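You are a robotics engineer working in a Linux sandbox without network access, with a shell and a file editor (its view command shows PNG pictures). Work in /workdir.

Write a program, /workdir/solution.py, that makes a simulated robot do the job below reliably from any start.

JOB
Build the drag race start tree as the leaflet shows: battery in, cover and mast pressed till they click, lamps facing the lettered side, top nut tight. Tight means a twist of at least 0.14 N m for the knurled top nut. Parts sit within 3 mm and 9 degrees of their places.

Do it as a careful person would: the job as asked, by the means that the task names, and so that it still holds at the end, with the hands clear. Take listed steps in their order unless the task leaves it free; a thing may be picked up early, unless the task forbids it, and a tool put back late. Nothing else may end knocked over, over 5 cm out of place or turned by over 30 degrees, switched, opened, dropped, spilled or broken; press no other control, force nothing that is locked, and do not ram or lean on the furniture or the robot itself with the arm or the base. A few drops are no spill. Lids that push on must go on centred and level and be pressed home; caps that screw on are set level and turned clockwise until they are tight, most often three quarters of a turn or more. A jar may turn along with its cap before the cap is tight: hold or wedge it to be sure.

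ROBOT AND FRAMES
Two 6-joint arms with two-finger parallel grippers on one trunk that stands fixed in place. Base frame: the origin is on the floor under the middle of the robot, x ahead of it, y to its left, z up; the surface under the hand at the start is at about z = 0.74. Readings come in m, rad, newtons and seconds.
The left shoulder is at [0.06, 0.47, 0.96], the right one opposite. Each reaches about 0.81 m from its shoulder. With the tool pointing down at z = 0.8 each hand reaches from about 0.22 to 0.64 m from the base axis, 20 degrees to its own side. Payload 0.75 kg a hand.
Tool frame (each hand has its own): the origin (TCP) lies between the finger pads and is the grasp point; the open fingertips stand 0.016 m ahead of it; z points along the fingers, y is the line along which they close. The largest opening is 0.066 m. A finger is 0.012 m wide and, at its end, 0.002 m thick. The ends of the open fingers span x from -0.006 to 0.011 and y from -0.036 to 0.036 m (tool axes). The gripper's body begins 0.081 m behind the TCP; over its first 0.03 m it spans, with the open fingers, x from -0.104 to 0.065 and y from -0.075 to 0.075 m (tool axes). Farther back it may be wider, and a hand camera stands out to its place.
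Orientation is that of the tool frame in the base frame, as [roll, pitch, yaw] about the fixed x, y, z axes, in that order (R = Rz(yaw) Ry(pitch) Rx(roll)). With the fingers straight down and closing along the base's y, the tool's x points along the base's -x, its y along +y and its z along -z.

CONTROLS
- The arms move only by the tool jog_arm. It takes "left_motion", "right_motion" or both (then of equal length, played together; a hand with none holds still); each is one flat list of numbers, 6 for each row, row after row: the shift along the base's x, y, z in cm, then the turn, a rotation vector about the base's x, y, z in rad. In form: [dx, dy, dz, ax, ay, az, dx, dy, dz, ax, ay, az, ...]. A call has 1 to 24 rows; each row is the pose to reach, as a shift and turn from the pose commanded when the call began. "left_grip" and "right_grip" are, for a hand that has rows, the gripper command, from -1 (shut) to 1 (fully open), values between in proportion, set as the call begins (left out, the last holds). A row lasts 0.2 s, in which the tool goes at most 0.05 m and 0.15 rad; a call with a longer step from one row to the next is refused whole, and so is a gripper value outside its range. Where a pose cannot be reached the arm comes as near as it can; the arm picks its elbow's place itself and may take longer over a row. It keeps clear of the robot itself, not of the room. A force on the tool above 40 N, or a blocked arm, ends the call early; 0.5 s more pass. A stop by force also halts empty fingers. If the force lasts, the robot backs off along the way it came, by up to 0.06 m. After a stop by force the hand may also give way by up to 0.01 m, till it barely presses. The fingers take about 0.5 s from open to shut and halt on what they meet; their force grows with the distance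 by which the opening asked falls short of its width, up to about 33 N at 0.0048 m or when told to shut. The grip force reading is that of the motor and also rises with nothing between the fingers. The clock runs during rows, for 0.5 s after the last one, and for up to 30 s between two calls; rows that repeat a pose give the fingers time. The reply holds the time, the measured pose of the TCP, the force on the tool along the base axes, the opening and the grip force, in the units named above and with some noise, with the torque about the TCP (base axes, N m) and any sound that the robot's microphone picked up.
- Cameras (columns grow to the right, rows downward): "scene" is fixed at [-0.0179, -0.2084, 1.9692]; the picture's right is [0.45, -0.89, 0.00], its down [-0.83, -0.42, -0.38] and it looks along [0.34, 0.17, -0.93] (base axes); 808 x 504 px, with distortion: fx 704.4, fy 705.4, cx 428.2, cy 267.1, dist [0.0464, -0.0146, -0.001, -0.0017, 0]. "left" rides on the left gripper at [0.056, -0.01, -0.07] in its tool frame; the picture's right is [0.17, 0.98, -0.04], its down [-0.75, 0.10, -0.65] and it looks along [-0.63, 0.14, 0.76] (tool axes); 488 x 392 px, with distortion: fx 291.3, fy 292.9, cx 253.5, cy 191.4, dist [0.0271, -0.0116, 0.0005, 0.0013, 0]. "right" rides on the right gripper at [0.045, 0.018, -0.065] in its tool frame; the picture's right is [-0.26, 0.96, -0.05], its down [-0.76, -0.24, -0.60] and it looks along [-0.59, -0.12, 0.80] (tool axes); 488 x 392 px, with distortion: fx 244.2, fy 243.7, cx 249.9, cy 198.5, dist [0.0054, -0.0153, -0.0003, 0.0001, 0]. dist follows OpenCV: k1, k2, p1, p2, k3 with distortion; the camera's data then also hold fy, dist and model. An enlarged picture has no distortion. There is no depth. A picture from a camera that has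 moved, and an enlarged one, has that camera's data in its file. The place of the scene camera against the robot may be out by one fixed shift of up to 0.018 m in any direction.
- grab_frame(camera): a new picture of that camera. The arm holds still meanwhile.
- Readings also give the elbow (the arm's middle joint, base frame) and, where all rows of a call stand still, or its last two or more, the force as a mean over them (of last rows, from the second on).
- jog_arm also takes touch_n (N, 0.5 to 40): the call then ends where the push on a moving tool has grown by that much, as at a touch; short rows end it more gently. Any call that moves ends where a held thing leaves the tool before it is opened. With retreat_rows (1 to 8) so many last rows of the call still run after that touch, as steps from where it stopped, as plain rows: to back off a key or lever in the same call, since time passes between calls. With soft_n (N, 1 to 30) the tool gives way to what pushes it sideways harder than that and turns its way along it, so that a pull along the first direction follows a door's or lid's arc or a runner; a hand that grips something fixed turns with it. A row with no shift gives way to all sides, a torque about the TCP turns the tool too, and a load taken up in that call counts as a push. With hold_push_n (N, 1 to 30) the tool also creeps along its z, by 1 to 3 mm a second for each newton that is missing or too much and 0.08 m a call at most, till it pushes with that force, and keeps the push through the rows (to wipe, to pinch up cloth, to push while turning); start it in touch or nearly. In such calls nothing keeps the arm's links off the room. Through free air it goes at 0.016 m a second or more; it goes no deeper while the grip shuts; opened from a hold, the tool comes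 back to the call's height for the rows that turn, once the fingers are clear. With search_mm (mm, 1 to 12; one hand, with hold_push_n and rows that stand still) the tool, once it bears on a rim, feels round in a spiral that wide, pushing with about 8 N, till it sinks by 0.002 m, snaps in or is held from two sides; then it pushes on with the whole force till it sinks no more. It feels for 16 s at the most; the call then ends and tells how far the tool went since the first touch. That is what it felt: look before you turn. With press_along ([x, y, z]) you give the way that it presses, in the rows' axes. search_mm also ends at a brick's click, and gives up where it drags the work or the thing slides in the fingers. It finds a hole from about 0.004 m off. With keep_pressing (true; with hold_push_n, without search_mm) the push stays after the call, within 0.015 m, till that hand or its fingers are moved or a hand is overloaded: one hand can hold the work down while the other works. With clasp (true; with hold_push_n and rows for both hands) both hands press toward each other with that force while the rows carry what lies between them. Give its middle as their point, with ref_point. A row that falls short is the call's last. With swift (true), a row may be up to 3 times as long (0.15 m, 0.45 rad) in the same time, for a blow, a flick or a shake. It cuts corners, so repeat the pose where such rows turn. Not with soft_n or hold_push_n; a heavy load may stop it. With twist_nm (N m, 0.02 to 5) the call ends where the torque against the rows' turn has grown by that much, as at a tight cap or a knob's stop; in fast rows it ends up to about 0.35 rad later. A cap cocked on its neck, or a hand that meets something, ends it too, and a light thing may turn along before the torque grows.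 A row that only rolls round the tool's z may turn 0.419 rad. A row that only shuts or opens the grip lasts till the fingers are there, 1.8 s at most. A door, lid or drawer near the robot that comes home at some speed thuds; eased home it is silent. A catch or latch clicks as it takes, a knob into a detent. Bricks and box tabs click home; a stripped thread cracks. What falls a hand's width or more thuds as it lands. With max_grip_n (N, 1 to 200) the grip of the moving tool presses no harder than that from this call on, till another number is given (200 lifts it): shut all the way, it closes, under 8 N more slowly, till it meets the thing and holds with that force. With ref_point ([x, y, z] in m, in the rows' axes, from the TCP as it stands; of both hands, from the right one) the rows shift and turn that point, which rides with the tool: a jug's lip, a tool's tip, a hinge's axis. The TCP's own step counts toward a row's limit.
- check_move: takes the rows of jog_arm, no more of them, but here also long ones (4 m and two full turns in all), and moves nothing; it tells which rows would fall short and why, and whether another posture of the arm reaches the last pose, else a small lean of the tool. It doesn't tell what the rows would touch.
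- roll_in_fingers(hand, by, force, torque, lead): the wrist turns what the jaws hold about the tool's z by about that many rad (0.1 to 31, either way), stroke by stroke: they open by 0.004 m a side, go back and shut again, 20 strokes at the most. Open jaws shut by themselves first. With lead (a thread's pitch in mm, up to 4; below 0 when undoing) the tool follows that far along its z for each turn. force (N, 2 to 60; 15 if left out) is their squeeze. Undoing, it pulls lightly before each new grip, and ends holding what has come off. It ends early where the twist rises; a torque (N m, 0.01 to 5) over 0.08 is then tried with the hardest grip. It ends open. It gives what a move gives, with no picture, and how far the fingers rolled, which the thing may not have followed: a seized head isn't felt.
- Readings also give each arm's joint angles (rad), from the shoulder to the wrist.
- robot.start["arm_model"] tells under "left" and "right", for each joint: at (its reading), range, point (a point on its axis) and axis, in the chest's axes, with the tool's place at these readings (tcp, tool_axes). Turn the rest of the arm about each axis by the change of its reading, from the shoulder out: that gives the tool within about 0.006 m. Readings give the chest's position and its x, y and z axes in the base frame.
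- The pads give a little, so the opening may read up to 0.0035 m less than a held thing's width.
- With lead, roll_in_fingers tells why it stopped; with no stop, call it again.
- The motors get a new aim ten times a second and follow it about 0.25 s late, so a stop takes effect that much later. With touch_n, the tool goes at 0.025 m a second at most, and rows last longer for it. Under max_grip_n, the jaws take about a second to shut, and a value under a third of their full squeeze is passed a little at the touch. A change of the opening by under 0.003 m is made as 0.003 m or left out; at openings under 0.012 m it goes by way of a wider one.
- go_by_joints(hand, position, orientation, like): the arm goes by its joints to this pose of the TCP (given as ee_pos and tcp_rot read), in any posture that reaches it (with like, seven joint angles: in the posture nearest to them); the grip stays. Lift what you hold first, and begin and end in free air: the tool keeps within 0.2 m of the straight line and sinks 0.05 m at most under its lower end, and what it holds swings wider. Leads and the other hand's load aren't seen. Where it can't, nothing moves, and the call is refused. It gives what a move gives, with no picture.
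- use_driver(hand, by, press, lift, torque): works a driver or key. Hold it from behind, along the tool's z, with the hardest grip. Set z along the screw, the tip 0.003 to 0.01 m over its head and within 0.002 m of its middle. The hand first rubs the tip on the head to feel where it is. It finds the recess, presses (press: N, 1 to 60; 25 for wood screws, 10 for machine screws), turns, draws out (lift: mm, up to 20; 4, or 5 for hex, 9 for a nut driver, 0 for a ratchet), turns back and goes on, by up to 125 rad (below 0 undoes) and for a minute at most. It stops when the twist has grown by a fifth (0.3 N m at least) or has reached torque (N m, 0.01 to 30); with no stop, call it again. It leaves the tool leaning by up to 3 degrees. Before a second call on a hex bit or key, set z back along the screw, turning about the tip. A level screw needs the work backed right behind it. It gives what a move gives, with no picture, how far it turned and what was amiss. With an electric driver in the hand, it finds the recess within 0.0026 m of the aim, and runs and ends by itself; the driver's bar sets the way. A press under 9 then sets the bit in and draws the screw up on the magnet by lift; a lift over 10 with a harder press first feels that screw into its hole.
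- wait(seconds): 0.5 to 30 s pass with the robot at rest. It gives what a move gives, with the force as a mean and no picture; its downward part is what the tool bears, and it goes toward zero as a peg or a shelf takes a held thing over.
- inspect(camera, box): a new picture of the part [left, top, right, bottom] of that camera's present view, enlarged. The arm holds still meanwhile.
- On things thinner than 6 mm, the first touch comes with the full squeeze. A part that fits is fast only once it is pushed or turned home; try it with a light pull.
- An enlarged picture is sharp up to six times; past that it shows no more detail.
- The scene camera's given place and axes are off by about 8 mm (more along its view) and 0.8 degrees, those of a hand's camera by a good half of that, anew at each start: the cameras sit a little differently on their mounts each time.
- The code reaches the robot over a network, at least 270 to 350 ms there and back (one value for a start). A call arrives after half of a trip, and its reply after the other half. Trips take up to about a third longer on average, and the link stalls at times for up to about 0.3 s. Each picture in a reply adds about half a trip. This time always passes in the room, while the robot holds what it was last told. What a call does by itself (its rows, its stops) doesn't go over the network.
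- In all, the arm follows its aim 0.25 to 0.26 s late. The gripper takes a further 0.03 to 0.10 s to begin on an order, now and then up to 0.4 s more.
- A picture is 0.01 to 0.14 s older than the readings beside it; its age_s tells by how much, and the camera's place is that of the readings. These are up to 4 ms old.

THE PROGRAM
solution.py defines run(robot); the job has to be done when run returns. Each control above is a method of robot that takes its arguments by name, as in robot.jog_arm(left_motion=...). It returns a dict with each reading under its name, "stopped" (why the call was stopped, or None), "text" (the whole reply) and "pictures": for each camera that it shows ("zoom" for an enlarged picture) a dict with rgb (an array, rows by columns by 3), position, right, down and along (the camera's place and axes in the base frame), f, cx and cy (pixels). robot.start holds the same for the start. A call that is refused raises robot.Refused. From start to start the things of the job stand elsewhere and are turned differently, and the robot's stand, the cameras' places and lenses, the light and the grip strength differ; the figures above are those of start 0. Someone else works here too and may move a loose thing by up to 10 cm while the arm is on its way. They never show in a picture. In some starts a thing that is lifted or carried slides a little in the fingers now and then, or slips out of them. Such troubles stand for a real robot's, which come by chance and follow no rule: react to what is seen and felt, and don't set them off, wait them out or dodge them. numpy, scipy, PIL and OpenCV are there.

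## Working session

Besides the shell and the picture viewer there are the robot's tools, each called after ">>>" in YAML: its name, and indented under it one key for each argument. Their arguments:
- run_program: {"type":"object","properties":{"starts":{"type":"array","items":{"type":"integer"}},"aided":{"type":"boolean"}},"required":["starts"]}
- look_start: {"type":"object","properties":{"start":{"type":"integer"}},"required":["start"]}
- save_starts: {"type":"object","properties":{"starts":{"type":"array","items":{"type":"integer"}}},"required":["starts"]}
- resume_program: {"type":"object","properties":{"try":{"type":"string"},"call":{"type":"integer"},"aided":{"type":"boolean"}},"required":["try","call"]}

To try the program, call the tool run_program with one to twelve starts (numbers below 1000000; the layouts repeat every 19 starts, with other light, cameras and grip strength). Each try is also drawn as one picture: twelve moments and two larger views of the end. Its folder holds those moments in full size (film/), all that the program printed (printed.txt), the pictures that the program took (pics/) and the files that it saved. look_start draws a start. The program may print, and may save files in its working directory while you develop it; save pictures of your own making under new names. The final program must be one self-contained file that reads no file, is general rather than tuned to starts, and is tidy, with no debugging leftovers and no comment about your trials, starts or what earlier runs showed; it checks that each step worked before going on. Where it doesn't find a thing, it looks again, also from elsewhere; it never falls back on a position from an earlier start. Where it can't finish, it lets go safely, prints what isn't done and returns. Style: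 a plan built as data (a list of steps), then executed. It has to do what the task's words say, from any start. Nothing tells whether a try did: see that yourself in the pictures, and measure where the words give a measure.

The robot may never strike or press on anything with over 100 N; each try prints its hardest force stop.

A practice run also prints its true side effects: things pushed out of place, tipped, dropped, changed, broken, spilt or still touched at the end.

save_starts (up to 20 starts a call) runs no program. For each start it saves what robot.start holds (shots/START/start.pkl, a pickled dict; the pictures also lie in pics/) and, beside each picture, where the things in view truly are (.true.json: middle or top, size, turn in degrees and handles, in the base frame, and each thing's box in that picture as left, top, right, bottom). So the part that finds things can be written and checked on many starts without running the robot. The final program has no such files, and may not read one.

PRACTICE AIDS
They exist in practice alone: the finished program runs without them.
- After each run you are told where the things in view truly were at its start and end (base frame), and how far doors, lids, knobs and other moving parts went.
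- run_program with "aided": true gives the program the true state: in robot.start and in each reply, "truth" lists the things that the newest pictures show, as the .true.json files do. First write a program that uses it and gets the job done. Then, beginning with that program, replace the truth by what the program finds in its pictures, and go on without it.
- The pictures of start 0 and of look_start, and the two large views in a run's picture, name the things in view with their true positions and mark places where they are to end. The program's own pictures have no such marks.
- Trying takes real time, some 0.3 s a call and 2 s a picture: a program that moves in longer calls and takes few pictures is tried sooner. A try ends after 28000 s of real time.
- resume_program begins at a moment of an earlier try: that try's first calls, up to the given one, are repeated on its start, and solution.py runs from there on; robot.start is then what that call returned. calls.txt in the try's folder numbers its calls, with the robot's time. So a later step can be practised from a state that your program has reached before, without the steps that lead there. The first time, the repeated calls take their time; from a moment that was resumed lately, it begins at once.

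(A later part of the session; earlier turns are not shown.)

```bash
cd /workdir && cat src/g_plan.py
```

```text
# ---------------------------------------------------------------- choosing grasps, places and paths

HOVER = 45 * MM                 # the hand looks, and lifts to, this far over a grasp
LEAD_IN = 17 * MM               # a part is lined up this far over the place where it goes in
SLIDE_COST = 4.0                # of sliding the base at all
CARRY_COST = 3.0                # of carrying a thing once more, as against an awkward grasp
NUDGE = 35 * MM                 # the mast's holder may be drawn this far from its place
STEEPEST = {NUT: 0.1, MAST: 1.1}    # how far the hand may lean as it puts such a part in
LEAFLET_LEAN = np.radians(22)


@dataclass
class Move:
    """One way to take a part from where it lies to a goal. Grasp and hold are the tool in the part's frame."""
    arm: Arm
    part: Part
    grasp: np.ndarray
    hold: np.ndarray
    width: float
    opening: float
    goal: np.ndarray
    cost: float


def cheapest(moves):
    return min((move for move in moves if move is not None), key=lambda move: move.cost, default=None)


@lru_cache(maxsize=None)
def grasps(kind, scale):
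    """Arrays of grasps, of the same grasps with the fingers square to the part, of widths and of costs."""
    rows = []
    back = shift(*-TIP * (0.2 if kind is NUT else 1, 1, 1))      # the nut has to lie on the wrist's own axis
    leans = (0,) if kind is BASE else (0, -0.2, 0.2)
    for way, width, point, most, cost in kind.grips:
        for pitch, lean, flip in product(np.radians(np.arange(-most, most + 1, 15)), leans, (0, np.pi)):
            hold = frame(about_z(way - QUARTER + flip) @ DOWN @ turn((0, pitch, 0)), np.array(point) * MM * scale)
            rows.append((hold @ frame(turn((lean, 0, 0))) @ back, hold @ back, width * MM * scale, cost + 20 * abs(lean)))
    return tuple(map(np.array, zip(*rows)))


def hover_height(part):
    return 2 * HOVER if part.kind is MAST else HOVER


class Planner:
    """Decides which arm takes a part, how, where it may be set down, and the way there."""

    def __init__(self, bench):
        self.bench = bench
        self.site = None            # where the base is to be moved
        self.holder_home = None     # where the mast's holder first stood

    @property
    def base_pose(self):
        return self.bench.base.pose if self.site is None else self.site

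    def boxes(self, part, ahead=False):
        """The other things: as they lie now, or as they will when it is the part's turn."""
        parts, boxes = self.bench.parts, []
        for other in parts:
            built = ahead and other is not self.bench.block and parts.index(other) < parts.index(part)
            pose = self.base_pose @ other.seat if built else other.pose
            if other is not part and pose is not None:
                boxes += [(pose, box) for box in other.boxes]
        return boxes

    def track(self):
        """The base's plate all along the way to its site."""
        base = self.bench.base
        return [(pose, base.boxes[0]) for pose in np.linspace(base.pose, self.base_pose, 1 if self.site is None else 12)]

    def obstacles(self, part, ahead=False):
        """The other things, the table, the leaflet behind the mat, what stands beside it, and the robot's chest."""
        low, high = self.bench.low - self.bench.unseen, self.bench.high
        beside = min([low[1] - 0.06] + [other.place[1] - 0.07 for other in self.bench.parts if other.pose is not None])
        return Obstacles(self.boxes(part, ahead) + [
            TABLE,
            (frame(turn((0, LEAFLET_LEAN, 0)), (high[0] + 0.01, 0, 0)), ((0, -1, 0), (0.2, 1, 0.31))),
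            (np.eye(4), ((0, -1, 0), (1, beside, 0.095))),
            (self.bench.stand, ((-0.2, -0.35, 0), (0.18, 0.35, 0.85)))])

    def inset(self, points):
        """How far inside the mat's edge points lie."""
        return np.minimum(points[..., :2] - self.bench.low, self.bench.high - points[..., :2]).min(-1)

    def strain(self, arm, tools):
        """How awkward tool poses are for the arm and for its camera; infinite out of reach."""
        q = arm.calibration.joints(tools)
        tilt = np.arccos(np.clip(-tools[..., 2, 2], -1, 1))
        play = np.minimum(q - arm.chain.limits[:, 0], arm.chain.limits[:, 1] - q).min(-1)
        cameras = tools @ arm.mount
        sight = unit(cameras[..., :3, 2] - 0.25 * cameras[..., :3, 1])      # over the fingers
        spot = cameras[..., :3, 3] - sight * cameras[..., 2:3, 3] / np.minimum(sight[..., 2:], -0.1)
        fine = (play > 0.08) & (q[..., 2] > 0.28) & (q[..., 4] > 0.18) & (tilt < 1.25) & (sight[..., 2] < -0.2)
        cost = (2 * tilt + 5 * tilt ** 2 + 0.1 * np.abs(q[..., 5]) + 0.5 * np.clip(-self.inset(spot) / 0.05, 0, 1)
                + sum(weight * np.maximum(excess, 0) for weight, excess in (
                    (1.5, 0.9 - q[..., 2]), (30, 0.45 - q[..., 2]), (20, 0.35 - q[..., 4]), (8, np.abs(q[..., 3]) - 1.5),
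                    (6, 0.45 - play), (8, sight[..., 2] + 0.85))))
        return np.where(fine, cost, np.inf)

    def transfer(self, arm, part, start, goals, worth, around, fitting=False):
        """The cheapest move to one of the goals, each with its own added cost, among the obstacles round either end."""
        picks, holds, widths, costs = grasps(part.kind, part.scale)
        above = np.array([shift(z=rise) for rise in (0, hover_height(part))])
        over = np.array([shift(z=rise) for rise in (part.release, part.entry + LEAD_IN)]) if fitting else above
        if fitting:
            costs = np.where((holds[:, 2, 2] < -np.cos(STEEPEST.get(part.kind, 0.3))) & (costs < CARRY_COST), costs, np.inf)
        costs = costs + self.strain(arm, above[:, None] @ start @ picks).max(0)
        best = None
        for k in np.argsort(costs):
            if costs[k] + worth.min() >= (np.inf if best is None else best.cost):
                break
            totals = costs[k] + worth + self.strain(arm, over[:, None] @ goals @ holds[k]).max(0)
            for spare in (14 * MM, 8 * MM):
                opening = min(widths[k] + spare, FULL_WIDTH)
                spheres = hand_spheres(opening)
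                room = around[0].room(arm, arm.calibration.joints(above @ start @ picks[k]), spheres).min()
                for g in np.argsort(totals)[:8 if room > MM and opening > widths[k] + 3 * MM else 0]:
                    if totals[g] >= (np.inf if best is None else best.cost):
                        break
                    there = around[1].room(arm, arm.calibration.joints(over @ goals[g] @ holds[k]), spheres).min()
                    cost = totals[g] + 4 * MM / room + 8 * MM / (opening - widths[k])
                    if there > 0 and (best is None or cost < best.cost):
                        best = Move(arm, part, picks[k], holds[k], widths[k], opening, goals[g], cost)
        return best

    def fitting(self, part, start=None, around=None):
        """The best move that takes the part straight to its seat."""
        goals = self.base_pose @ part.seat @ part.twins
        around = around or self.obstacles(part, ahead=True)
        return cheapest(self.transfer(arm, part, part.pose if start is None else start, goals, np.zeros(len(goals)),
                                      (around, around), fitting=True) for arm in self.bench.arms)

    def spots(self, merit_of, count):
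        """The best places on the mat by some merit, a little apart from each other."""
        spots = np.array(list(product(*map(np.arange, self.bench.low, self.bench.high, (0.01, 0.01)), (0.01,))))
        spots = spots[np.argsort(-merit_of(spots))]
        for _ in range(count):
            yield spots[0, :2]
            spots = spots[norm(spots - spots[0]) > 0.03]

    def ferrying(self, part):
        """The best move to a free spot from which the part can be fitted; one that lies upside down gets half way."""
        if part is self.bench.mast and self.bench.in_holder():
            return self.nudging()
        now, ahead = self.obstacles(part), self.obstacles(part, ahead=True)
        things = Obstacles(self.boxes(part) + self.boxes(part, ahead=True) + self.track())
        socket = apply(self.base_pose, self.bench.mast.seat[:3, 3])
        builder = min(self.bench.arms, key=lambda arm: norm(arm.shoulder - socket))
        half_way = part.pose[2, 2] < -0.3
        on_side = half_way or part.kind is MAST
        moves = []
        for arm in self.bench.arms:
            if self.strain(arm, part.pose @ grasps(part.kind, part.scale)[0]).min() == np.inf:
                continue

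            def merit_of(spots):
                own, other = (norm((spots - one.shoulder)[:, :2]) for one in (arm, builder))
                return (np.minimum(things.distance(spots), 0.06) + np.minimum(self.inset(spots), 0.055)
                        + 0.3 * np.minimum(norm(spots - socket), 0.12) - 0.02 * norm(spots - part.place)
                        - 0.2 * np.maximum(own - 0.55, 0) - np.maximum(own - 0.66, 0) - np.maximum(other - 0.55, 0))

            goals, worth = [], []
            for spot, yaw in product(self.spots(merit_of, 8), np.arange(0, 6 if on_side else part.kind.period - 0.001, np.pi / 6)):
                goal = part.lying(about_z(yaw) @ turn((-QUARTER * on_side, 0, 0)), spot)
                points = part_spheres(part, goal)[:, :3]
                room = min(things.distance(points).min(), self.inset(points).min() + 5 * MM)
                onward = None if half_way or room < 10 * MM else self.fitting(part, goal, ahead)
                if onward or ((half_way or self.site is not None) and room >= 10 * MM):
                    goals += list(goal @ part.twins)
                    worth += [20 * MM / room + (onward.cost if onward else 4 * CARRY_COST)] * len(part.twins)
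            if goals:
                moves.append(self.transfer(arm, part, part.pose, np.array(goals), np.array(worth), (now, now)))
        return cheapest(moves)

    def nudging(self, ahead=False):
        """The best move that draws the mast a little way over the mat, holder and all."""
        bench, mast, block = self.bench, self.bench.mast, self.bench.block
        if self.holder_home is None:
            self.holder_home = block.place
        around = self.obstacles(mast, ahead)
        things = Obstacles([entry for entry in self.boxes(mast, ahead) if entry[0] is not block.pose] + self.track())
        goals, worth = [], []
        for way in circle(NUDGE, 0, 12) + self.holder_home - block.place:
            points = part_spheres(block, block.pose)[:, :3] + np.linspace(0, way, 5)[:, None]
            room = np.minimum(things.distance(points), self.inset(points)).min(1)
            if norm(way) > 15 * MM and room[-1] > 6 * MM and room.min() > min(room[0] - MM, 6 * MM):
                onward = self.fitting(mast, shift(*way) @ mast.pose)
                goals.append(shift(*way) @ mast.pose)
                worth.append(20 * MM / room[-1] + (onward.cost if onward else 10 * CARRY_COST))
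        return cheapest(self.transfer(arm, mast, mast.pose, np.array(goals), np.array(worth), (around, around))
                        for arm in bench.arms if goals)

    def unblocking(self, part):
        """A move that takes away one of the things next to a part."""
        others = self.bench.standing(part, self.bench.block, *self.bench.tree())
        for away, _, other in sorted((norm((other.place - part.place)[:2]), k, other) for k, other in enumerate(others)):
            move = self.ferrying(other) if away < 0.09 else None
            if move is not None:
                return move
        return None

    def shut_in(self, part):
        """Whether the growing tree will keep both hands from taking the part where it lies."""
        around = (self.obstacles(part, ahead=True),) * 2
        return not any(self.transfer(arm, part, part.pose, part.pose[None], np.zeros(1), around) for arm in self.bench.arms)

    def in_the_way(self):
        """The things that the base would come too near on the way to its site."""
        track = self.track()
        here, swept = Obstacles(track[:1]), Obstacles(track)
        things = ((part, part_spheres(part, part.pose)[:, :3]) for part in self.bench.standing(*self.bench.tree()))
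        return [part for part, points in things if swept.distance(points).min() < min(18 * MM, here.distance(points).min() - MM)]

    def work_left(self):
        """The cost of fitting all loose parts with the base at its site."""
        total, blocked = 0.0, self.in_the_way()
        for part in self.bench.standing(self.bench.block, *self.bench.tree()):
            around = self.obstacles(part, ahead=True)
            direct = None if part in blocked else self.fitting(part, None, around)
            costs = [direct.cost if direct else np.inf]
            if part.kind is not MAST and costs[0] > CARRY_COST:
                nearby = self.fitting(part, shift(z=part.release) @ self.base_pose @ part.seat, around)
                costs.append(nearby.cost + CARRY_COST if nearby else np.inf)
            elif part.kind is MAST and costs[0] > 2 * CARRY_COST and self.bench.in_holder():
                nudge = self.nudging(ahead=True)
                costs.append(nudge.cost + CARRY_COST if nudge else np.inf)
            total += min(costs)
            if total == np.inf:
                break
        return total

    def sliding(self):
        """The move that slides the base to its site."""
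        base, around = self.bench.base, self.obstacles(self.bench.base)
        return cheapest(self.transfer(arm, base, base.pose, self.site[None], np.zeros(1), (around, around))
                        for arm in self.bench.arms)

    def choose_site(self):
        """Set the site to the nearest place where the tree is easy to build; None if the base may stay."""
        bench, base = self.bench, self.bench.base
        self.site = None
        best = self.work_left() - SLIDE_COST, None
        builder = min(bench.arms, key=lambda arm: norm(arm.shoulder - bench.mast.place))
        ways = lattice(0.4, 0.015)
        reach = norm((apply(base.pose, bench.mast.seat[:3, 3]) + ways - builder.shoulder)[:, :2])
        inset = self.inset(apply(base.pose, base.corners) + ways[:, None]).min(1)
        sites = []
        for way in ways[(reach > 0.33) & (reach < 0.535) & (inset > 5 * MM)]:
            self.site = shift(*way) @ base.pose
            blocked = self.in_the_way()
            if bench.block not in blocked:
                sites.append((30 * norm(way) + len(blocked), self.site))
        for cost, self.site in sorted(sites, key=lambda entry: entry[0])[:40]:
            move = self.sliding() if best[1] is None or cost < min(sites, key=lambda entry: entry[0])[0] + 0.5 else None
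            if move is not None:
                best = min(best, (cost + move.cost + self.work_left(), self.site), key=lambda entry: entry[0])
        self.site = best[1]

    def parking(self, arm):
        """A posture beside the robot in which the arm hides little of the table from the scene camera."""
        side, eye = np.sign(arm.chain.shoulder[1]), self.bench.scene_given[:3, 3]
        q = arm.chain.joints(np.array([upright(arm.chain.shoulder, side * heading) @ frame(DOWN, (reach, 0, rise))
                                       for heading, reach, rise in product((1.4, 1.9), (0.31, 0.22), (0.07, 0.24))]))
        elbows, wrists, tools = arm.chain.links(q)
        bones = np.linspace([arm.chain.shoulder + 0 * elbows, elbows, wrists], [elbows, wrists, tools[:, :3, 3]], 6) - eye
        along = np.maximum(bones @ unit(WORK_AREA - eye).T, 0)
        covered = (norm(bones)[..., None] ** 2 - along ** 2 < 0.08 ** 2).any((0, 1)).mean(1)
        return q[np.argmin(covered + 0.02 * np.arange(len(q)))]

    def lookouts(self, arm, skew):
        """Poses from which the hand's camera looks over the mat, all turned by the skew."""
        unseen = self.bench.unseen * (0, 1)
        low, high = self.bench.low - unseen + 0.06, self.bench.high + unseen - 0.1
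        near = np.clip(arm.shoulder[:2], low, high)
        for spot, swing, height in ((near, 0, 0.25), ((high[0], near[1]), 0.3, 0.22), ((low + high) / 2, -0.7, 0.23)):
            way = spot - arm.shoulder[:2]
            spot = arm.shoulder[:2] + unit(way) * np.clip(norm(way), 0.3, 0.5)
            way = (low + high) / 2 + (0.05, 0) - spot
            heading = np.arctan2(way[1], way[0]) - (swing - skew) * np.sign(arm.chain.shoulder[1])
            yield frame(about_z(heading) @ DOWN, (*spot, height))

    def viewpoint(self, arm, tool):
        """A pose near the tool's from which the camera sees, past the held part, the place where that goes in."""
        part = self.bench.held
        mouth, around = self.bench.mouth(part), self.obstacles(part)
        in_hand = finger_solids(arm.width) + part.shape.placed(arm.load)
        spheres = np.vstack([hand_spheres(arm.width), part_spheres(part, arm.load)])
        ways = np.array(list(product((12, 0, -12, -24, -36, -48), (0, -15, 15, -30, 30)))) * MM @ unit(tool[:2, :2].T)
        poses = np.array([shift(*way, rise) @ tool for way, rise in product(ways, (0, 20 * MM))])
        view, seen = View(self.bench.link.start["pictures"][arm.name]), np.zeros(len(poses))
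        for k, pose in enumerate(poses):
            view.pose = pose @ arm.mount
            rows = mouth.seen(view.eye, self.bench.base.pose, in_hand.placed(pose, 1.08).solids)
            seen[k] = rows[view.shows(apply(self.bench.base.pose, rows[:, :3]), 20), 9].sum()
        q = arm.calibration.joints(poses)
        seen[(q[:, 2] < 0.22) | (around.room(arm, q, spheres) < 4 * MM)] = 0
        return poses[np.argmax(seen / (seen.max() + 1) - 6 * norm((poses - tool)[:, :3, 3]))]

    def workable(self, arm, seat):
        """Whether the held part, as it now sits in the fingers, can be brought to this seat."""
        part = self.bench.held
        tools = np.array([shift(z=rise) for rise in (part.release, part.entry + 9 * MM)]) @ seat @ inverse(arm.load)
        q = arm.calibration.joints(tools)
        return (q[:, 2].min() > 0.22 and self.obstacles(part).room(arm, q, hand_spheres(arm.width)).min() > -2 * MM
                and np.pi - tilt_of(tools[0]) < STEEPEST.get(part.kind, 0.3) + 0.2)

    @staticmethod
    def raised(arm, pose, height):
        """A tool pose lifted to a height, and drawn in if that takes it out of reach."""
        pose = shift(z=max(height - pose[2, 3], 0)) @ pose
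        wrist = pose[:3, 3] - arm.chain.hand * pose[:3, 2] - arm.shoulder
        return shift(*-unit(wrist[:2]) * max(norm(wrist[:2]) - np.sqrt(0.597 ** 2 - wrist[2] ** 2), 0)) @ pose

    def path(self, arm, goal):
        """Joint readings that lead over everything in the way: high with an empty hand, else as low as is safe."""
        held = self.bench.held
        spheres = hand_spheres(arm.width if held else FULL_WIDTH)
        if held:
            spheres = np.vstack([spheres, part_spheres(held, arm.load)])
        around, ends = self.obstacles(held), np.array([arm.pose, goal])
        best = -np.inf, None
        levels = np.arange(0.06 if held else 0.22, 0.36, 0.04)
        for heights in sorted(product(levels, levels), key=sum):
            first, last = (self.raised(arm, *end) for end in zip(ends, heights))
            rise = arm.line(first, 0.02)
            path = np.vstack([rise, arm.arc(rise[-1], arm.calibration.joints(last)), arm.line(goal, 0.02, last)])
            dense = np.linspace(path[:-1], path[1:], 2, endpoint=False).reshape(-1, 6)
            away = norm(arm.calibration.tool(dense)[:, None, :3, 3] - ends[:, :3, 3])
            wanted = around.room(arm, arm.calibration.joints(ends), spheres) - 3 * MM + 0.1 * away
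            spare = (around.room(arm, dense, spheres) - np.minimum(wanted.min(1), 15 * MM)).min()
            best = max(best, (spare, path), key=lambda entry: entry[0])
            if spare >= 0:
                break
        return best[1]
```

```bash
cd /workdir && cat src/h_build.py src/i_run.py
```

```text
# ---------------------------------------------------------------- the work

FIRM_TWIST, TIGHT_TWIST = 0.22, 0.17     # N m on the nut: aimed at, and the least that is taken for tight


class Builder:
    """Carries out the steps. Each can be begun anew after a Trouble, once recover has emptied the hand."""

    def __init__(self, robot, parts):
        self.link = Link(robot)
        self.arms = [Arm(self.link, name) for name in ("left", "right")]
        self.bench = Bench(self.link, self.arms, parts)
        self.planner = Planner(self.bench)
        self.arm = None        # the arm that is out over the mat
        self.move = None       # the move that is under way
        self.twin = np.eye(4)  # the seat, in the base's frame, that the held part is bound for
        self.touch_up = np.zeros(3)
        self.rounds = 0        # how often the mat has been searched
        self.misses = 0        # how often the present part has failed to go in
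        self.moments = []      # the wrist's torque readings while it turns the nut; most are its own friction

    # ---- getting about and looking

    def use(self, arm):
        """Only one arm at a time is out over the mat."""
        if self.arm not in (None, arm):
            self.travel(self.arm.calibration.tool(self.planner.parking(self.arm)))
        self.arm = arm

    def travel(self, goal, width=None):
        self.arm.follow(self.planner.path(self.arm, goal), width)

    def look_round(self, arm, needed, effort):
        """Look over the mat with a hand's camera, till the arm is calibrated and the needed parts are found."""
        bench = self.bench
        for pose in self.planner.lookouts(arm, (0.8 * self.rounds) % 2.0):
            if len(arm.calibration.samples) < 3 or needed & set(bench.missing()):
                self.use(arm)
                self.travel(pose, FULL_WIDTH)
                view = bench.look(arm)
                if bench.missing():
                    bench.find(bench.overview([view]), effort)

    def search(self, *needed):
        """Find those of the parts whose place is not known, with every camera and with growing effort."""
        needed, bench = set(needed), self.bench
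        for effort in (1, 2):
            if needed & set(bench.missing()):
                self.rounds += 1
                self.use(None)
                bench.review(bench.overview(), effort)
                for arm in self.arms:
                    self.look_round(arm, needed, effort)
        for part in needed & set(bench.missing()):
            raise Trouble(f"the {part.name} was not found")

    def close_look(self, *points):
        return [self.bench.look(self.arm), self.arm.picture(np.vstack(points))]

    def locate(self, part, views):
        if not self.bench.refit(self.arm, part, views):
            raise Trouble(f"the {part.name} is not to be seen where it was")

    # ---- taking and setting down

    @property
    def gripping(self):
        return -4 * MM < self.arm.width - self.move.width < 3 * MM

    def check_grip(self):
        if not self.gripping:
            raise Trouble(f"the fingers do not hold the {self.move.part.name}")

    def take_hold(self, move):
        arm, part, planned = move.arm, move.part, move.part.pose
        self.use(arm)
        self.move = move
        self.travel(shift(z=hover_height(part)) @ planned @ move.grasp, move.opening)
        self.locate(part, [self.bench.look(arm)])
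        if part.kind is NUT and part.pose[2, 2] > 0.9:
            part.pose = frame(planned[:3, :3], part.pose[:3, 3])
        if norm(gap(planned, part.pose) / np.repeat([8 * MM, 0.2], 3)) > 1:
            raise Trouble(f"the {part.name} lies otherwise than it seemed")
        tool = part.pose @ move.grasp
        arm.glide(shift(z=22 * MM) @ tool)
        arm.home_in(shift(z=16 * MM) @ tool, within=0.8 * MM)
        arm.sink_to(tool[2, 3])
        arm.grip(0, rows=3)
        if not self.gripping:
            self.bench.forget(part)
        self.check_grip()
        arm.load = shift(*apply(inverse(arm.pose), apply(tool, TIP)) * (1, 0, 1) - TIP) @ inverse(move.hold)

    def pick(self, move):
        self.take_hold(move)
        arm, start = self.arm, self.arm.pose
        self.bench.held = move.part
        arm.glide(shift(z=30 * MM) @ start, 4 * MM)
        if arm.pose[2, 3] < start[2, 3] + 15 * MM and arm.reading("ft_force")[2] < -10:
            arm.resume()
            self.let_go(move.part.pose)
            raise Trouble(f"the {move.part.name} does not come away")

    def let_go(self, pose):
        """Open the fingers on a part that has come to lie at this pose, and draw the hand off upward."""
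        arm, part = self.arm, self.move.part
        self.bench.held = None
        self.bench.put(part, pose)
        arm.press(0 * UP)
        arm.grip(max(self.move.opening, arm.width + 4 * MM), rows=2)
        arm.glide(self.planner.raised(arm, arm.pose, arm.pose[2, 3] + hover_height(part)), 6 * MM)

    def set_down(self, goal):
        """Put the held part on the mat, as level as the way it sits in the fingers allows."""
        arm, part = self.arm, self.bench.held
        self.travel(shift(z=HOVER) @ goal @ self.move.hold)
        self.bench.refit_held(arm, [self.bench.look(arm)])
        self.check_grip()
        tool = goal @ inverse(arm.load)
        if self.planner.strain(arm, tool) == np.inf:
            tool = goal @ self.move.hold
        rim = BLOCK_TOP * MM if part.kind is MAST else 0.0
        arm.glide(shift(z=rim + 14 * MM) @ tool)
        arm.home_in(shift(z=rim + 8 * MM) @ tool, arm.load[:3, 3], 0.5 * MM if rim else 2 * MM)
        lowest = [apply(pose, part.corners)[:, 2].min() for pose in (arm.pose @ arm.load, goal)]
        arm.lower(lowest[0] - lowest[1] + 2 * MM)
        self.let_go(goal)
        self.bench.refit(arm, part, [self.bench.look(arm)])

    def slide(self, move):
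        """Draw the base, or the mast with its holder, over the mat."""
        bench = self.bench
        self.take_hold(move)
        way = (move.goal - move.part.pose)[:3, 3]
        ends = [(part, shift(*way) @ part.pose) for part, _ in bench.whole(bench.block if move.part.kind is MAST else bench.base)]
        for part, _ in ends:
            part.pose = None
        self.arm.drag(way)
        for part, pose in ends:
            part.pose = pose
        self.let_go(move.part.pose)
        self.locate(move.part, [bench.look(self.arm)])

    def ferry(self, part, move=None):
        """Bring a part to a better place, or else clear a thing away that keeps the fingers from it."""
        move = move or self.planner.ferrying(part) or self.planner.unblocking(part)
        if move is None:
            self.bench.put(part, None)
            raise Trouble(f"no way was found to bring the {part.name} within reach")
        if move.part.kind is MAST and self.bench.in_holder():
            self.slide(move)
        else:
            self.pick(move)
            self.set_down(move.goal)
        self.search(part, move.part)

    def fetch(self, part):
        """Take the part in a grasp with which it can be fitted."""
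        for ferried in range(5):
            move, detour = self.planner.fitting(part), None
            if move is not None and move.cost > 2 * CARRY_COST and not ferried:
                detour = self.planner.ferrying(part)
            if move is not None and (detour is None or move.cost < detour.cost + CARRY_COST):
                self.twin = inverse(self.bench.base.pose) @ move.goal
                return self.pick(move)
            self.ferry(part, detour)
        raise Trouble(f"the {part.name} cannot be grasped")

    # ---- putting parts in

    def over_seat(self, height):
        return shift(*self.touch_up + height * UP) @ self.bench.base.pose @ self.twin

    @property
    def height(self):
        """Of the held part over its seat."""
        return (self.arm.pose @ self.arm.load)[2, 3] - self.over_seat(0)[2, 3]

    def sits(self, part, rise):
        """Whether a part was last seen square over its seat, and no higher than this."""
        if part.pose is None:
            return False
        seat = self.bench.base.pose @ part.seat
        off = part.place - apply(seat, part.middle)
        swing = wrap(yaw_of(part.pose) - yaw_of(seat), part.kind.period)
        return norm(off[:2]) < 2.5 * MM and off[2] < rise and np.hypot(tilt_of(part.pose), swing) < 0.09

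    def measure(self, part):
        """Find the held part and the place where it goes in from the same pictures."""
        arm, bench = self.arm, self.bench
        self.travel(self.planner.viewpoint(arm, self.over_seat(part.entry + LEAD_IN) @ inverse(arm.load)))
        views = self.close_look(apply(arm.pose @ arm.load, np.minimum(part.corners, 0.04)),
                                apply(bench.base.pose, bench.mouth(part).rows[:, :3]))
        self.check_grip()
        bench.refit_held(arm, views)
        self.locate(bench.base, views)
        self.touch_up = bench.mouth_error(arm, part, views)
        if not self.planner.workable(arm, self.over_seat(0)):
            raise Trouble(f"the {part.name} has slid in the fingers")

    def line_up(self, pose):
        arm = self.arm
        arm.glide(shift(z=6 * MM) @ pose @ inverse(arm.load), 5 * MM)
        arm.home_in(pose @ inverse(arm.load), arm.load[:3, 3])

    def work_down(self, height):
        """Lower the held part to this height, rocking it where it catches; False if it stays caught."""
        arm = self.arm
        arm.lower(self.height - height + 1.5 * MM)
        for sideways in (1.0, 1.8):
            if self.height > height + 1.5 * MM:
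                arm.press(*circle(sideways, -4, 8), -3 * UP, point=arm.load[:3, 3])
        return self.height < height + 1.5 * MM

    def straight_in(self, part):
        depth = min(part.entry - (3 * MM if part.kind is MAST else MM), 5.5 * MM if part.kind is NUT else 21 * MM)
        self.line_up(self.over_seat(part.entry + 3 * MM))
        return all(map(self.work_down, np.linspace(part.entry, part.entry - depth, 2 + int(depth / (8 * MM)))[1:]))

    def corner_first(self, part):
        """Hook one corner of the cover over the rim, draw it against the rim's corner, and lay the cover down."""
        arm = self.arm
        out = about_z(self.misses * QUARTER) @ (1, 1, 0)
        corner = out * (part.corners.max(0) - 3 * MM)
        lean = shift(*corner) @ frame(turn((-0.06 * out[1], 0.1 * out[0], 0))) @ shift(*-corner)
        self.line_up(self.over_seat(20 * MM) @ shift(*1.6 * MM * out) @ lean)
        arm.sink_to((self.over_seat(2.6 * MM) @ lean @ inverse(arm.load))[2, 3])
        draw, hook = -1.8 * self.over_seat(0)[:3, :3] @ out, apply(arm.load, corner)
        arm.press(draw / 2, draw, point=hook)
        arm.rub(arm.pose @ arm.load @ inverse(lean) @ inverse(arm.load), draw - UP, hook)
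        arm.press(draw / 2 - 3 * UP, point=arm.load[:3, 3])
        return self.height < 2.8 * MM or self.work_down(1.3 * MM)

    def insert(self, part):
        """Take the part and lower it into its place, aiming a little wider after each miss."""
        self.fetch(part)
        way_in = self.corner_first if part.kind is COVER else self.straight_in
        for _ in range(4):
            self.measure(part)
            self.link.clicks = 0
            self.touch_up += about_z(2.4 * self.misses) @ (0.4 * MM * np.sqrt(self.misses % 12), 0, 0)
            if way_in(part) or self.link.clicks:
                return self.check_grip()
            self.misses += 1
            self.arm.press(0 * UP)
            self.arm.glide(shift(z=part.entry + LEAD_IN - self.height) @ self.arm.pose, 3 * MM)
        raise Trouble(f"the {part.name} did not go in")

    def check_seat(self, part, rise):
        """See that a part that was let go sits in its place, no higher than this."""
        arm, bench = self.move.arm, self.bench
        self.use(arm)
        lookout = self.over_seat(max(part.release + hover_height(part), part.entry)) @ self.move.hold
        way = gap(arm.pose, lookout)
        if norm(way[:2]) > 20 * MM:
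            self.travel(lookout, self.move.opening)
        elif way[2] > 10 * MM:
            arm.glide(self.planner.raised(arm, arm.pose, lookout[2, 3]), 6 * MM)
        views = self.close_look(apply(bench.base.pose @ part.seat, part.corners))
        self.locate(bench.base, views)
        part.pose = bench.find_in_seat(arm, part, views)
        if not self.sits(part, rise):
            raise Trouble(f"the {part.name} does not sit in its place")

    def put_in(self, part, rise):
        """Bring a part into its place, unless it is there already, and let go of it."""
        if not self.sits(part, rise):
            self.insert(part)
            self.arm.lower(self.height - part.release + 2 * MM, 5 * MM)
            if not part.release:
                self.arm.press(-6 * UP)
            self.let_go(self.bench.base.pose @ part.seat)
        self.check_seat(part, rise)

    def press_home(self, part):
        """Press on top of the cover with shut fingers, or on the mast's shoulder with the fingers round its stud."""
        arm, bench = self.arm, self.bench
        axes = arm.pose[:3, :3]
        top = part.corners[:, 2].max()
        if part.kind is MAST:
            axes, top = about_z(np.arctan2(-axes[0, 1], axes[1, 1])) @ DOWN, MAST_NECK * MM * part.scale
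            self.travel(frame(axes, apply(self.over_seat(HOVER), top * UP)) @ shift(*-TIP))
            self.locate(bench.base, [bench.look(arm)])
        tool = frame(axes, apply(bench.base.pose @ part.seat, top * UP)) @ shift(*-TIP)
        arm.glide(shift(z=16 * MM) @ tool)
        arm.home_in(shift(z=(3 if part.kind is MAST else 8) * MM) @ tool, within=0.8 * MM)
        arm.grip(0, rows=3)
        arm.lower(arm.pose[2, 3] - tool[2, 3] + 2 * MM)
        for force in (10, 16, 22, 28, 33):
            if not self.link.clicks and arm.pose[2, 3] > tool[2, 3] - 8 * MM:
                arm.press(-force * UP)
        self.let_go(bench.base.pose @ part.seat)

    def mark_done(self, part):
        part.seated = True
        self.bench.put(self.bench.base, self.bench.base.pose)
        self.misses = self.link.clicks = 0

    # ---- the nut

    def wind_back(self, part):
        """Let go of the nut, turn the wrist back, and take hold again with the wrist's axis on the stud."""
        arm, bench = self.arm, self.bench
        arm.press(0 * UP)
        arm.grip(self.move.width + 20 * MM, rows=2)
        arm.follow(arm.arc(arm.q, np.r_[arm.q[:5], arm.chain.limits[5, 0] + 0.2]))
        views = self.close_look(apply(bench.base.pose, bench.mouth(part).rows[:, :3]))
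        self.locate(bench.base, views)
        self.touch_up = bench.mouth_error(arm, part, views)
        part.pose = shift(z=3 * MM) @ bench.base.pose @ part.seat
        tool = frame(about_z(yaw_of(arm.pose @ frame(DOWN))) @ DOWN, self.over_seat(TIP[2] + 7 * MM)[:3, 3])
        if norm(gap(arm.pose, tool)[:3]) > 10 * MM:
            arm.glide(shift(z=4 * MM) @ tool, 5 * MM)
        arm.home_in(tool, np.zeros(3))
        arm.grip(0, rows=3)
        self.check_grip()

    def turn_nut(self, bearing):
        """One stroke of the wrist, bearing down so that the base stays put; gives the greatest twist that it felt."""
        arm, twists, greatest = self.arm, [0.0], 0.0
        arm.press(-bearing * UP)
        while arm.q[5] < arm.chain.limits[5, 1] - 0.4 and greatest < FIRM_TWIST and min(twists[-20:]) < 0.08:
            arm.roll(0.3 if twists[-1] < 0.08 else 0.06)
            self.moments.append(arm.reading("moment")[2])
            twists.append(self.moments[-1] - np.median(self.moments[:60]))
            greatest = max(greatest, min(twists[-2:]))
        return greatest

    # ---- after a mishap

    def recover(self):
        """Empty the hand: put back what it still holds, and note where a lost part may have gone."""
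        arm, part = self.arm, self.bench.held
        if part is not None:
            arm.grip(0, rows=2)
            if self.gripping:
                arm.press(0 * UP)
                return self.set_down(part.pose)
            seat = None if self.bench.base.pose is None else self.bench.base.pose @ part.seat
            self.let_go(seat if seat is not None and norm(gap(seat, arm.pose @ arm.load)[:2]) < 8 * MM else None)
        elif self.move is not None and arm is self.move.arm and arm.pose[2, 3] < 0.22:
            self.let_go(self.move.part.pose)

    # ---- the steps

    def survey(self, _):
        bench = self.bench
        if not len(bench.bare):
            for arm in self.arms:
                arm.follow(arm.arc(arm.q, self.planner.parking(arm)))
            bench.find(bench.find_mat())
        for arm in self.arms:
            self.look_round(arm, set(bench.parts), 0)
        self.search(*set(bench.parts) - {bench.block})

    def make_room(self, _):
        """Slide the base within easy reach, and take aside what the tree would shut in."""
        planner, base = self.planner, self.bench.base
        self.search(*set(self.bench.parts) - {self.bench.block})
        planner.choose_site()
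        if planner.site is not None:
            for _ in self.bench.parts:
                if planner.in_the_way():
                    self.ferry(planner.in_the_way()[0])
            move, planner.site = None if planner.in_the_way() else planner.sliding(), None
            if move is None:
                raise Trouble("there is no room to slide the base")
            self.slide(move)
            if planner.work_left() == np.inf:
                raise Trouble("the base is still out of reach")
        for part in self.bench.standing(base, self.bench.block, self.bench.mast):
            if planner.shut_in(part):
                self.ferry(part)

    def lay_in(self, part):
        self.search(self.bench.base, part)
        self.put_in(part, 2.2 * MM)
        self.mark_done(part)

    def click_in(self, part):
        self.search(self.bench.base, *[part] * (not self.link.clicks))
        if not self.link.clicks:
            self.put_in(part, 0.75 * part.entry)
        if not self.link.clicks:
            self.press_home(part)
        if not self.link.clicks:
            raise Trouble(f"the {part.name} did not click")
        self.mark_done(part)

    def screw_on(self, part):
        bench, bearing = self.bench, 5.0
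        self.search(bench.base, part)
        if self.sits(part, 0.7 * part.entry):
            self.check_seat(part, 0.7 * part.entry)
        else:
            self.insert(part)
            bench.held, part.pose = None, shift(z=5 * MM) @ bench.base.pose @ part.seat
            self.turn_nut(bearing)
        twist = 0.0
        for _ in range(12):
            before = bench.base.pose
            self.wind_back(part)
            if twist > 0.08:
                bearing = np.clip(bearing + (3 if abs(gap(before, bench.base.pose)[5]) > 0.1 else -2), 1, 12)
            twist = self.turn_nut(bearing)
            if twist > TIGHT_TWIST:
                self.let_go(bench.base.pose @ part.seat)
                self.check_seat(part, 2.5 * MM)
                return self.mark_done(part)
        raise Trouble("the nut does not get tight")

# ---------------------------------------------------------------- the plan

LAMPS = ("red", "green", "amber", "amber", "amber", "white")     # from the foot of the mast up
TREE_TOP = PLATE_TOP + MAST_TOP
TRIES = 8


@dataclass
class Step:
    task: str
    action: Callable
    part: Part = None


def make_plan():
    return [
        Step("find the parts", Builder.survey),
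        Step("bring the base within reach", Builder.make_room),
        Step("lay the battery in its bay", Builder.lay_in, Part("battery", BATTERY, "blue", (BAY_X, -0.5, PLATE_TOP), BAY_TOP)),
        Step("press the cover on till it clicks", Builder.click_in, Part("cover", COVER, None, (BAY_X, 0, PLATE_TOP), BAY_TOP)),
        Step("press the mast in till it clicks", Builder.click_in, Part("mast", MAST, None, (SOCKET_X, 0, PLATE_TOP), SOCKET_TOP)),
        *(Step(f"slide on lamp pod {level + 1} ({tint})", Builder.lay_in,
               Part(f"{tint} pod", POD, tint, (SOCKET_X, 0, SOCKET_TOP + level * POD_HEIGHT), TREE_TOP))
          for level, tint in enumerate(LAMPS)),
        Step("screw the top nut tight", Builder.screw_on,
             Part("nut", NUT, "amber", (SOCKET_X, 0, SOCKET_TOP + len(LAMPS) * POD_HEIGHT), TREE_TOP)),
    ]


def carry_out(builder, step):
    for attempt in range(TRIES):
        try:
            if attempt:
                builder.recover()
            step.action(builder, step.part)
            return True
        except Trouble as trouble:
            print(f"{step.task}: {trouble}")
    return False


def run(robot):
    plan = make_plan()
    builder = Builder(robot, [step.part for step in plan if step.part])
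    for index, step in enumerate(plan):
        if not carry_out(builder, step):
            print("Not done: " + "; ".join(step.task for step in plan[index:]))
            carry_out(builder, Step("let go", lambda *_: builder.recover()))
            break
    carry_out(builder, Step("take the hands clear", lambda *_: builder.use(None)))
```

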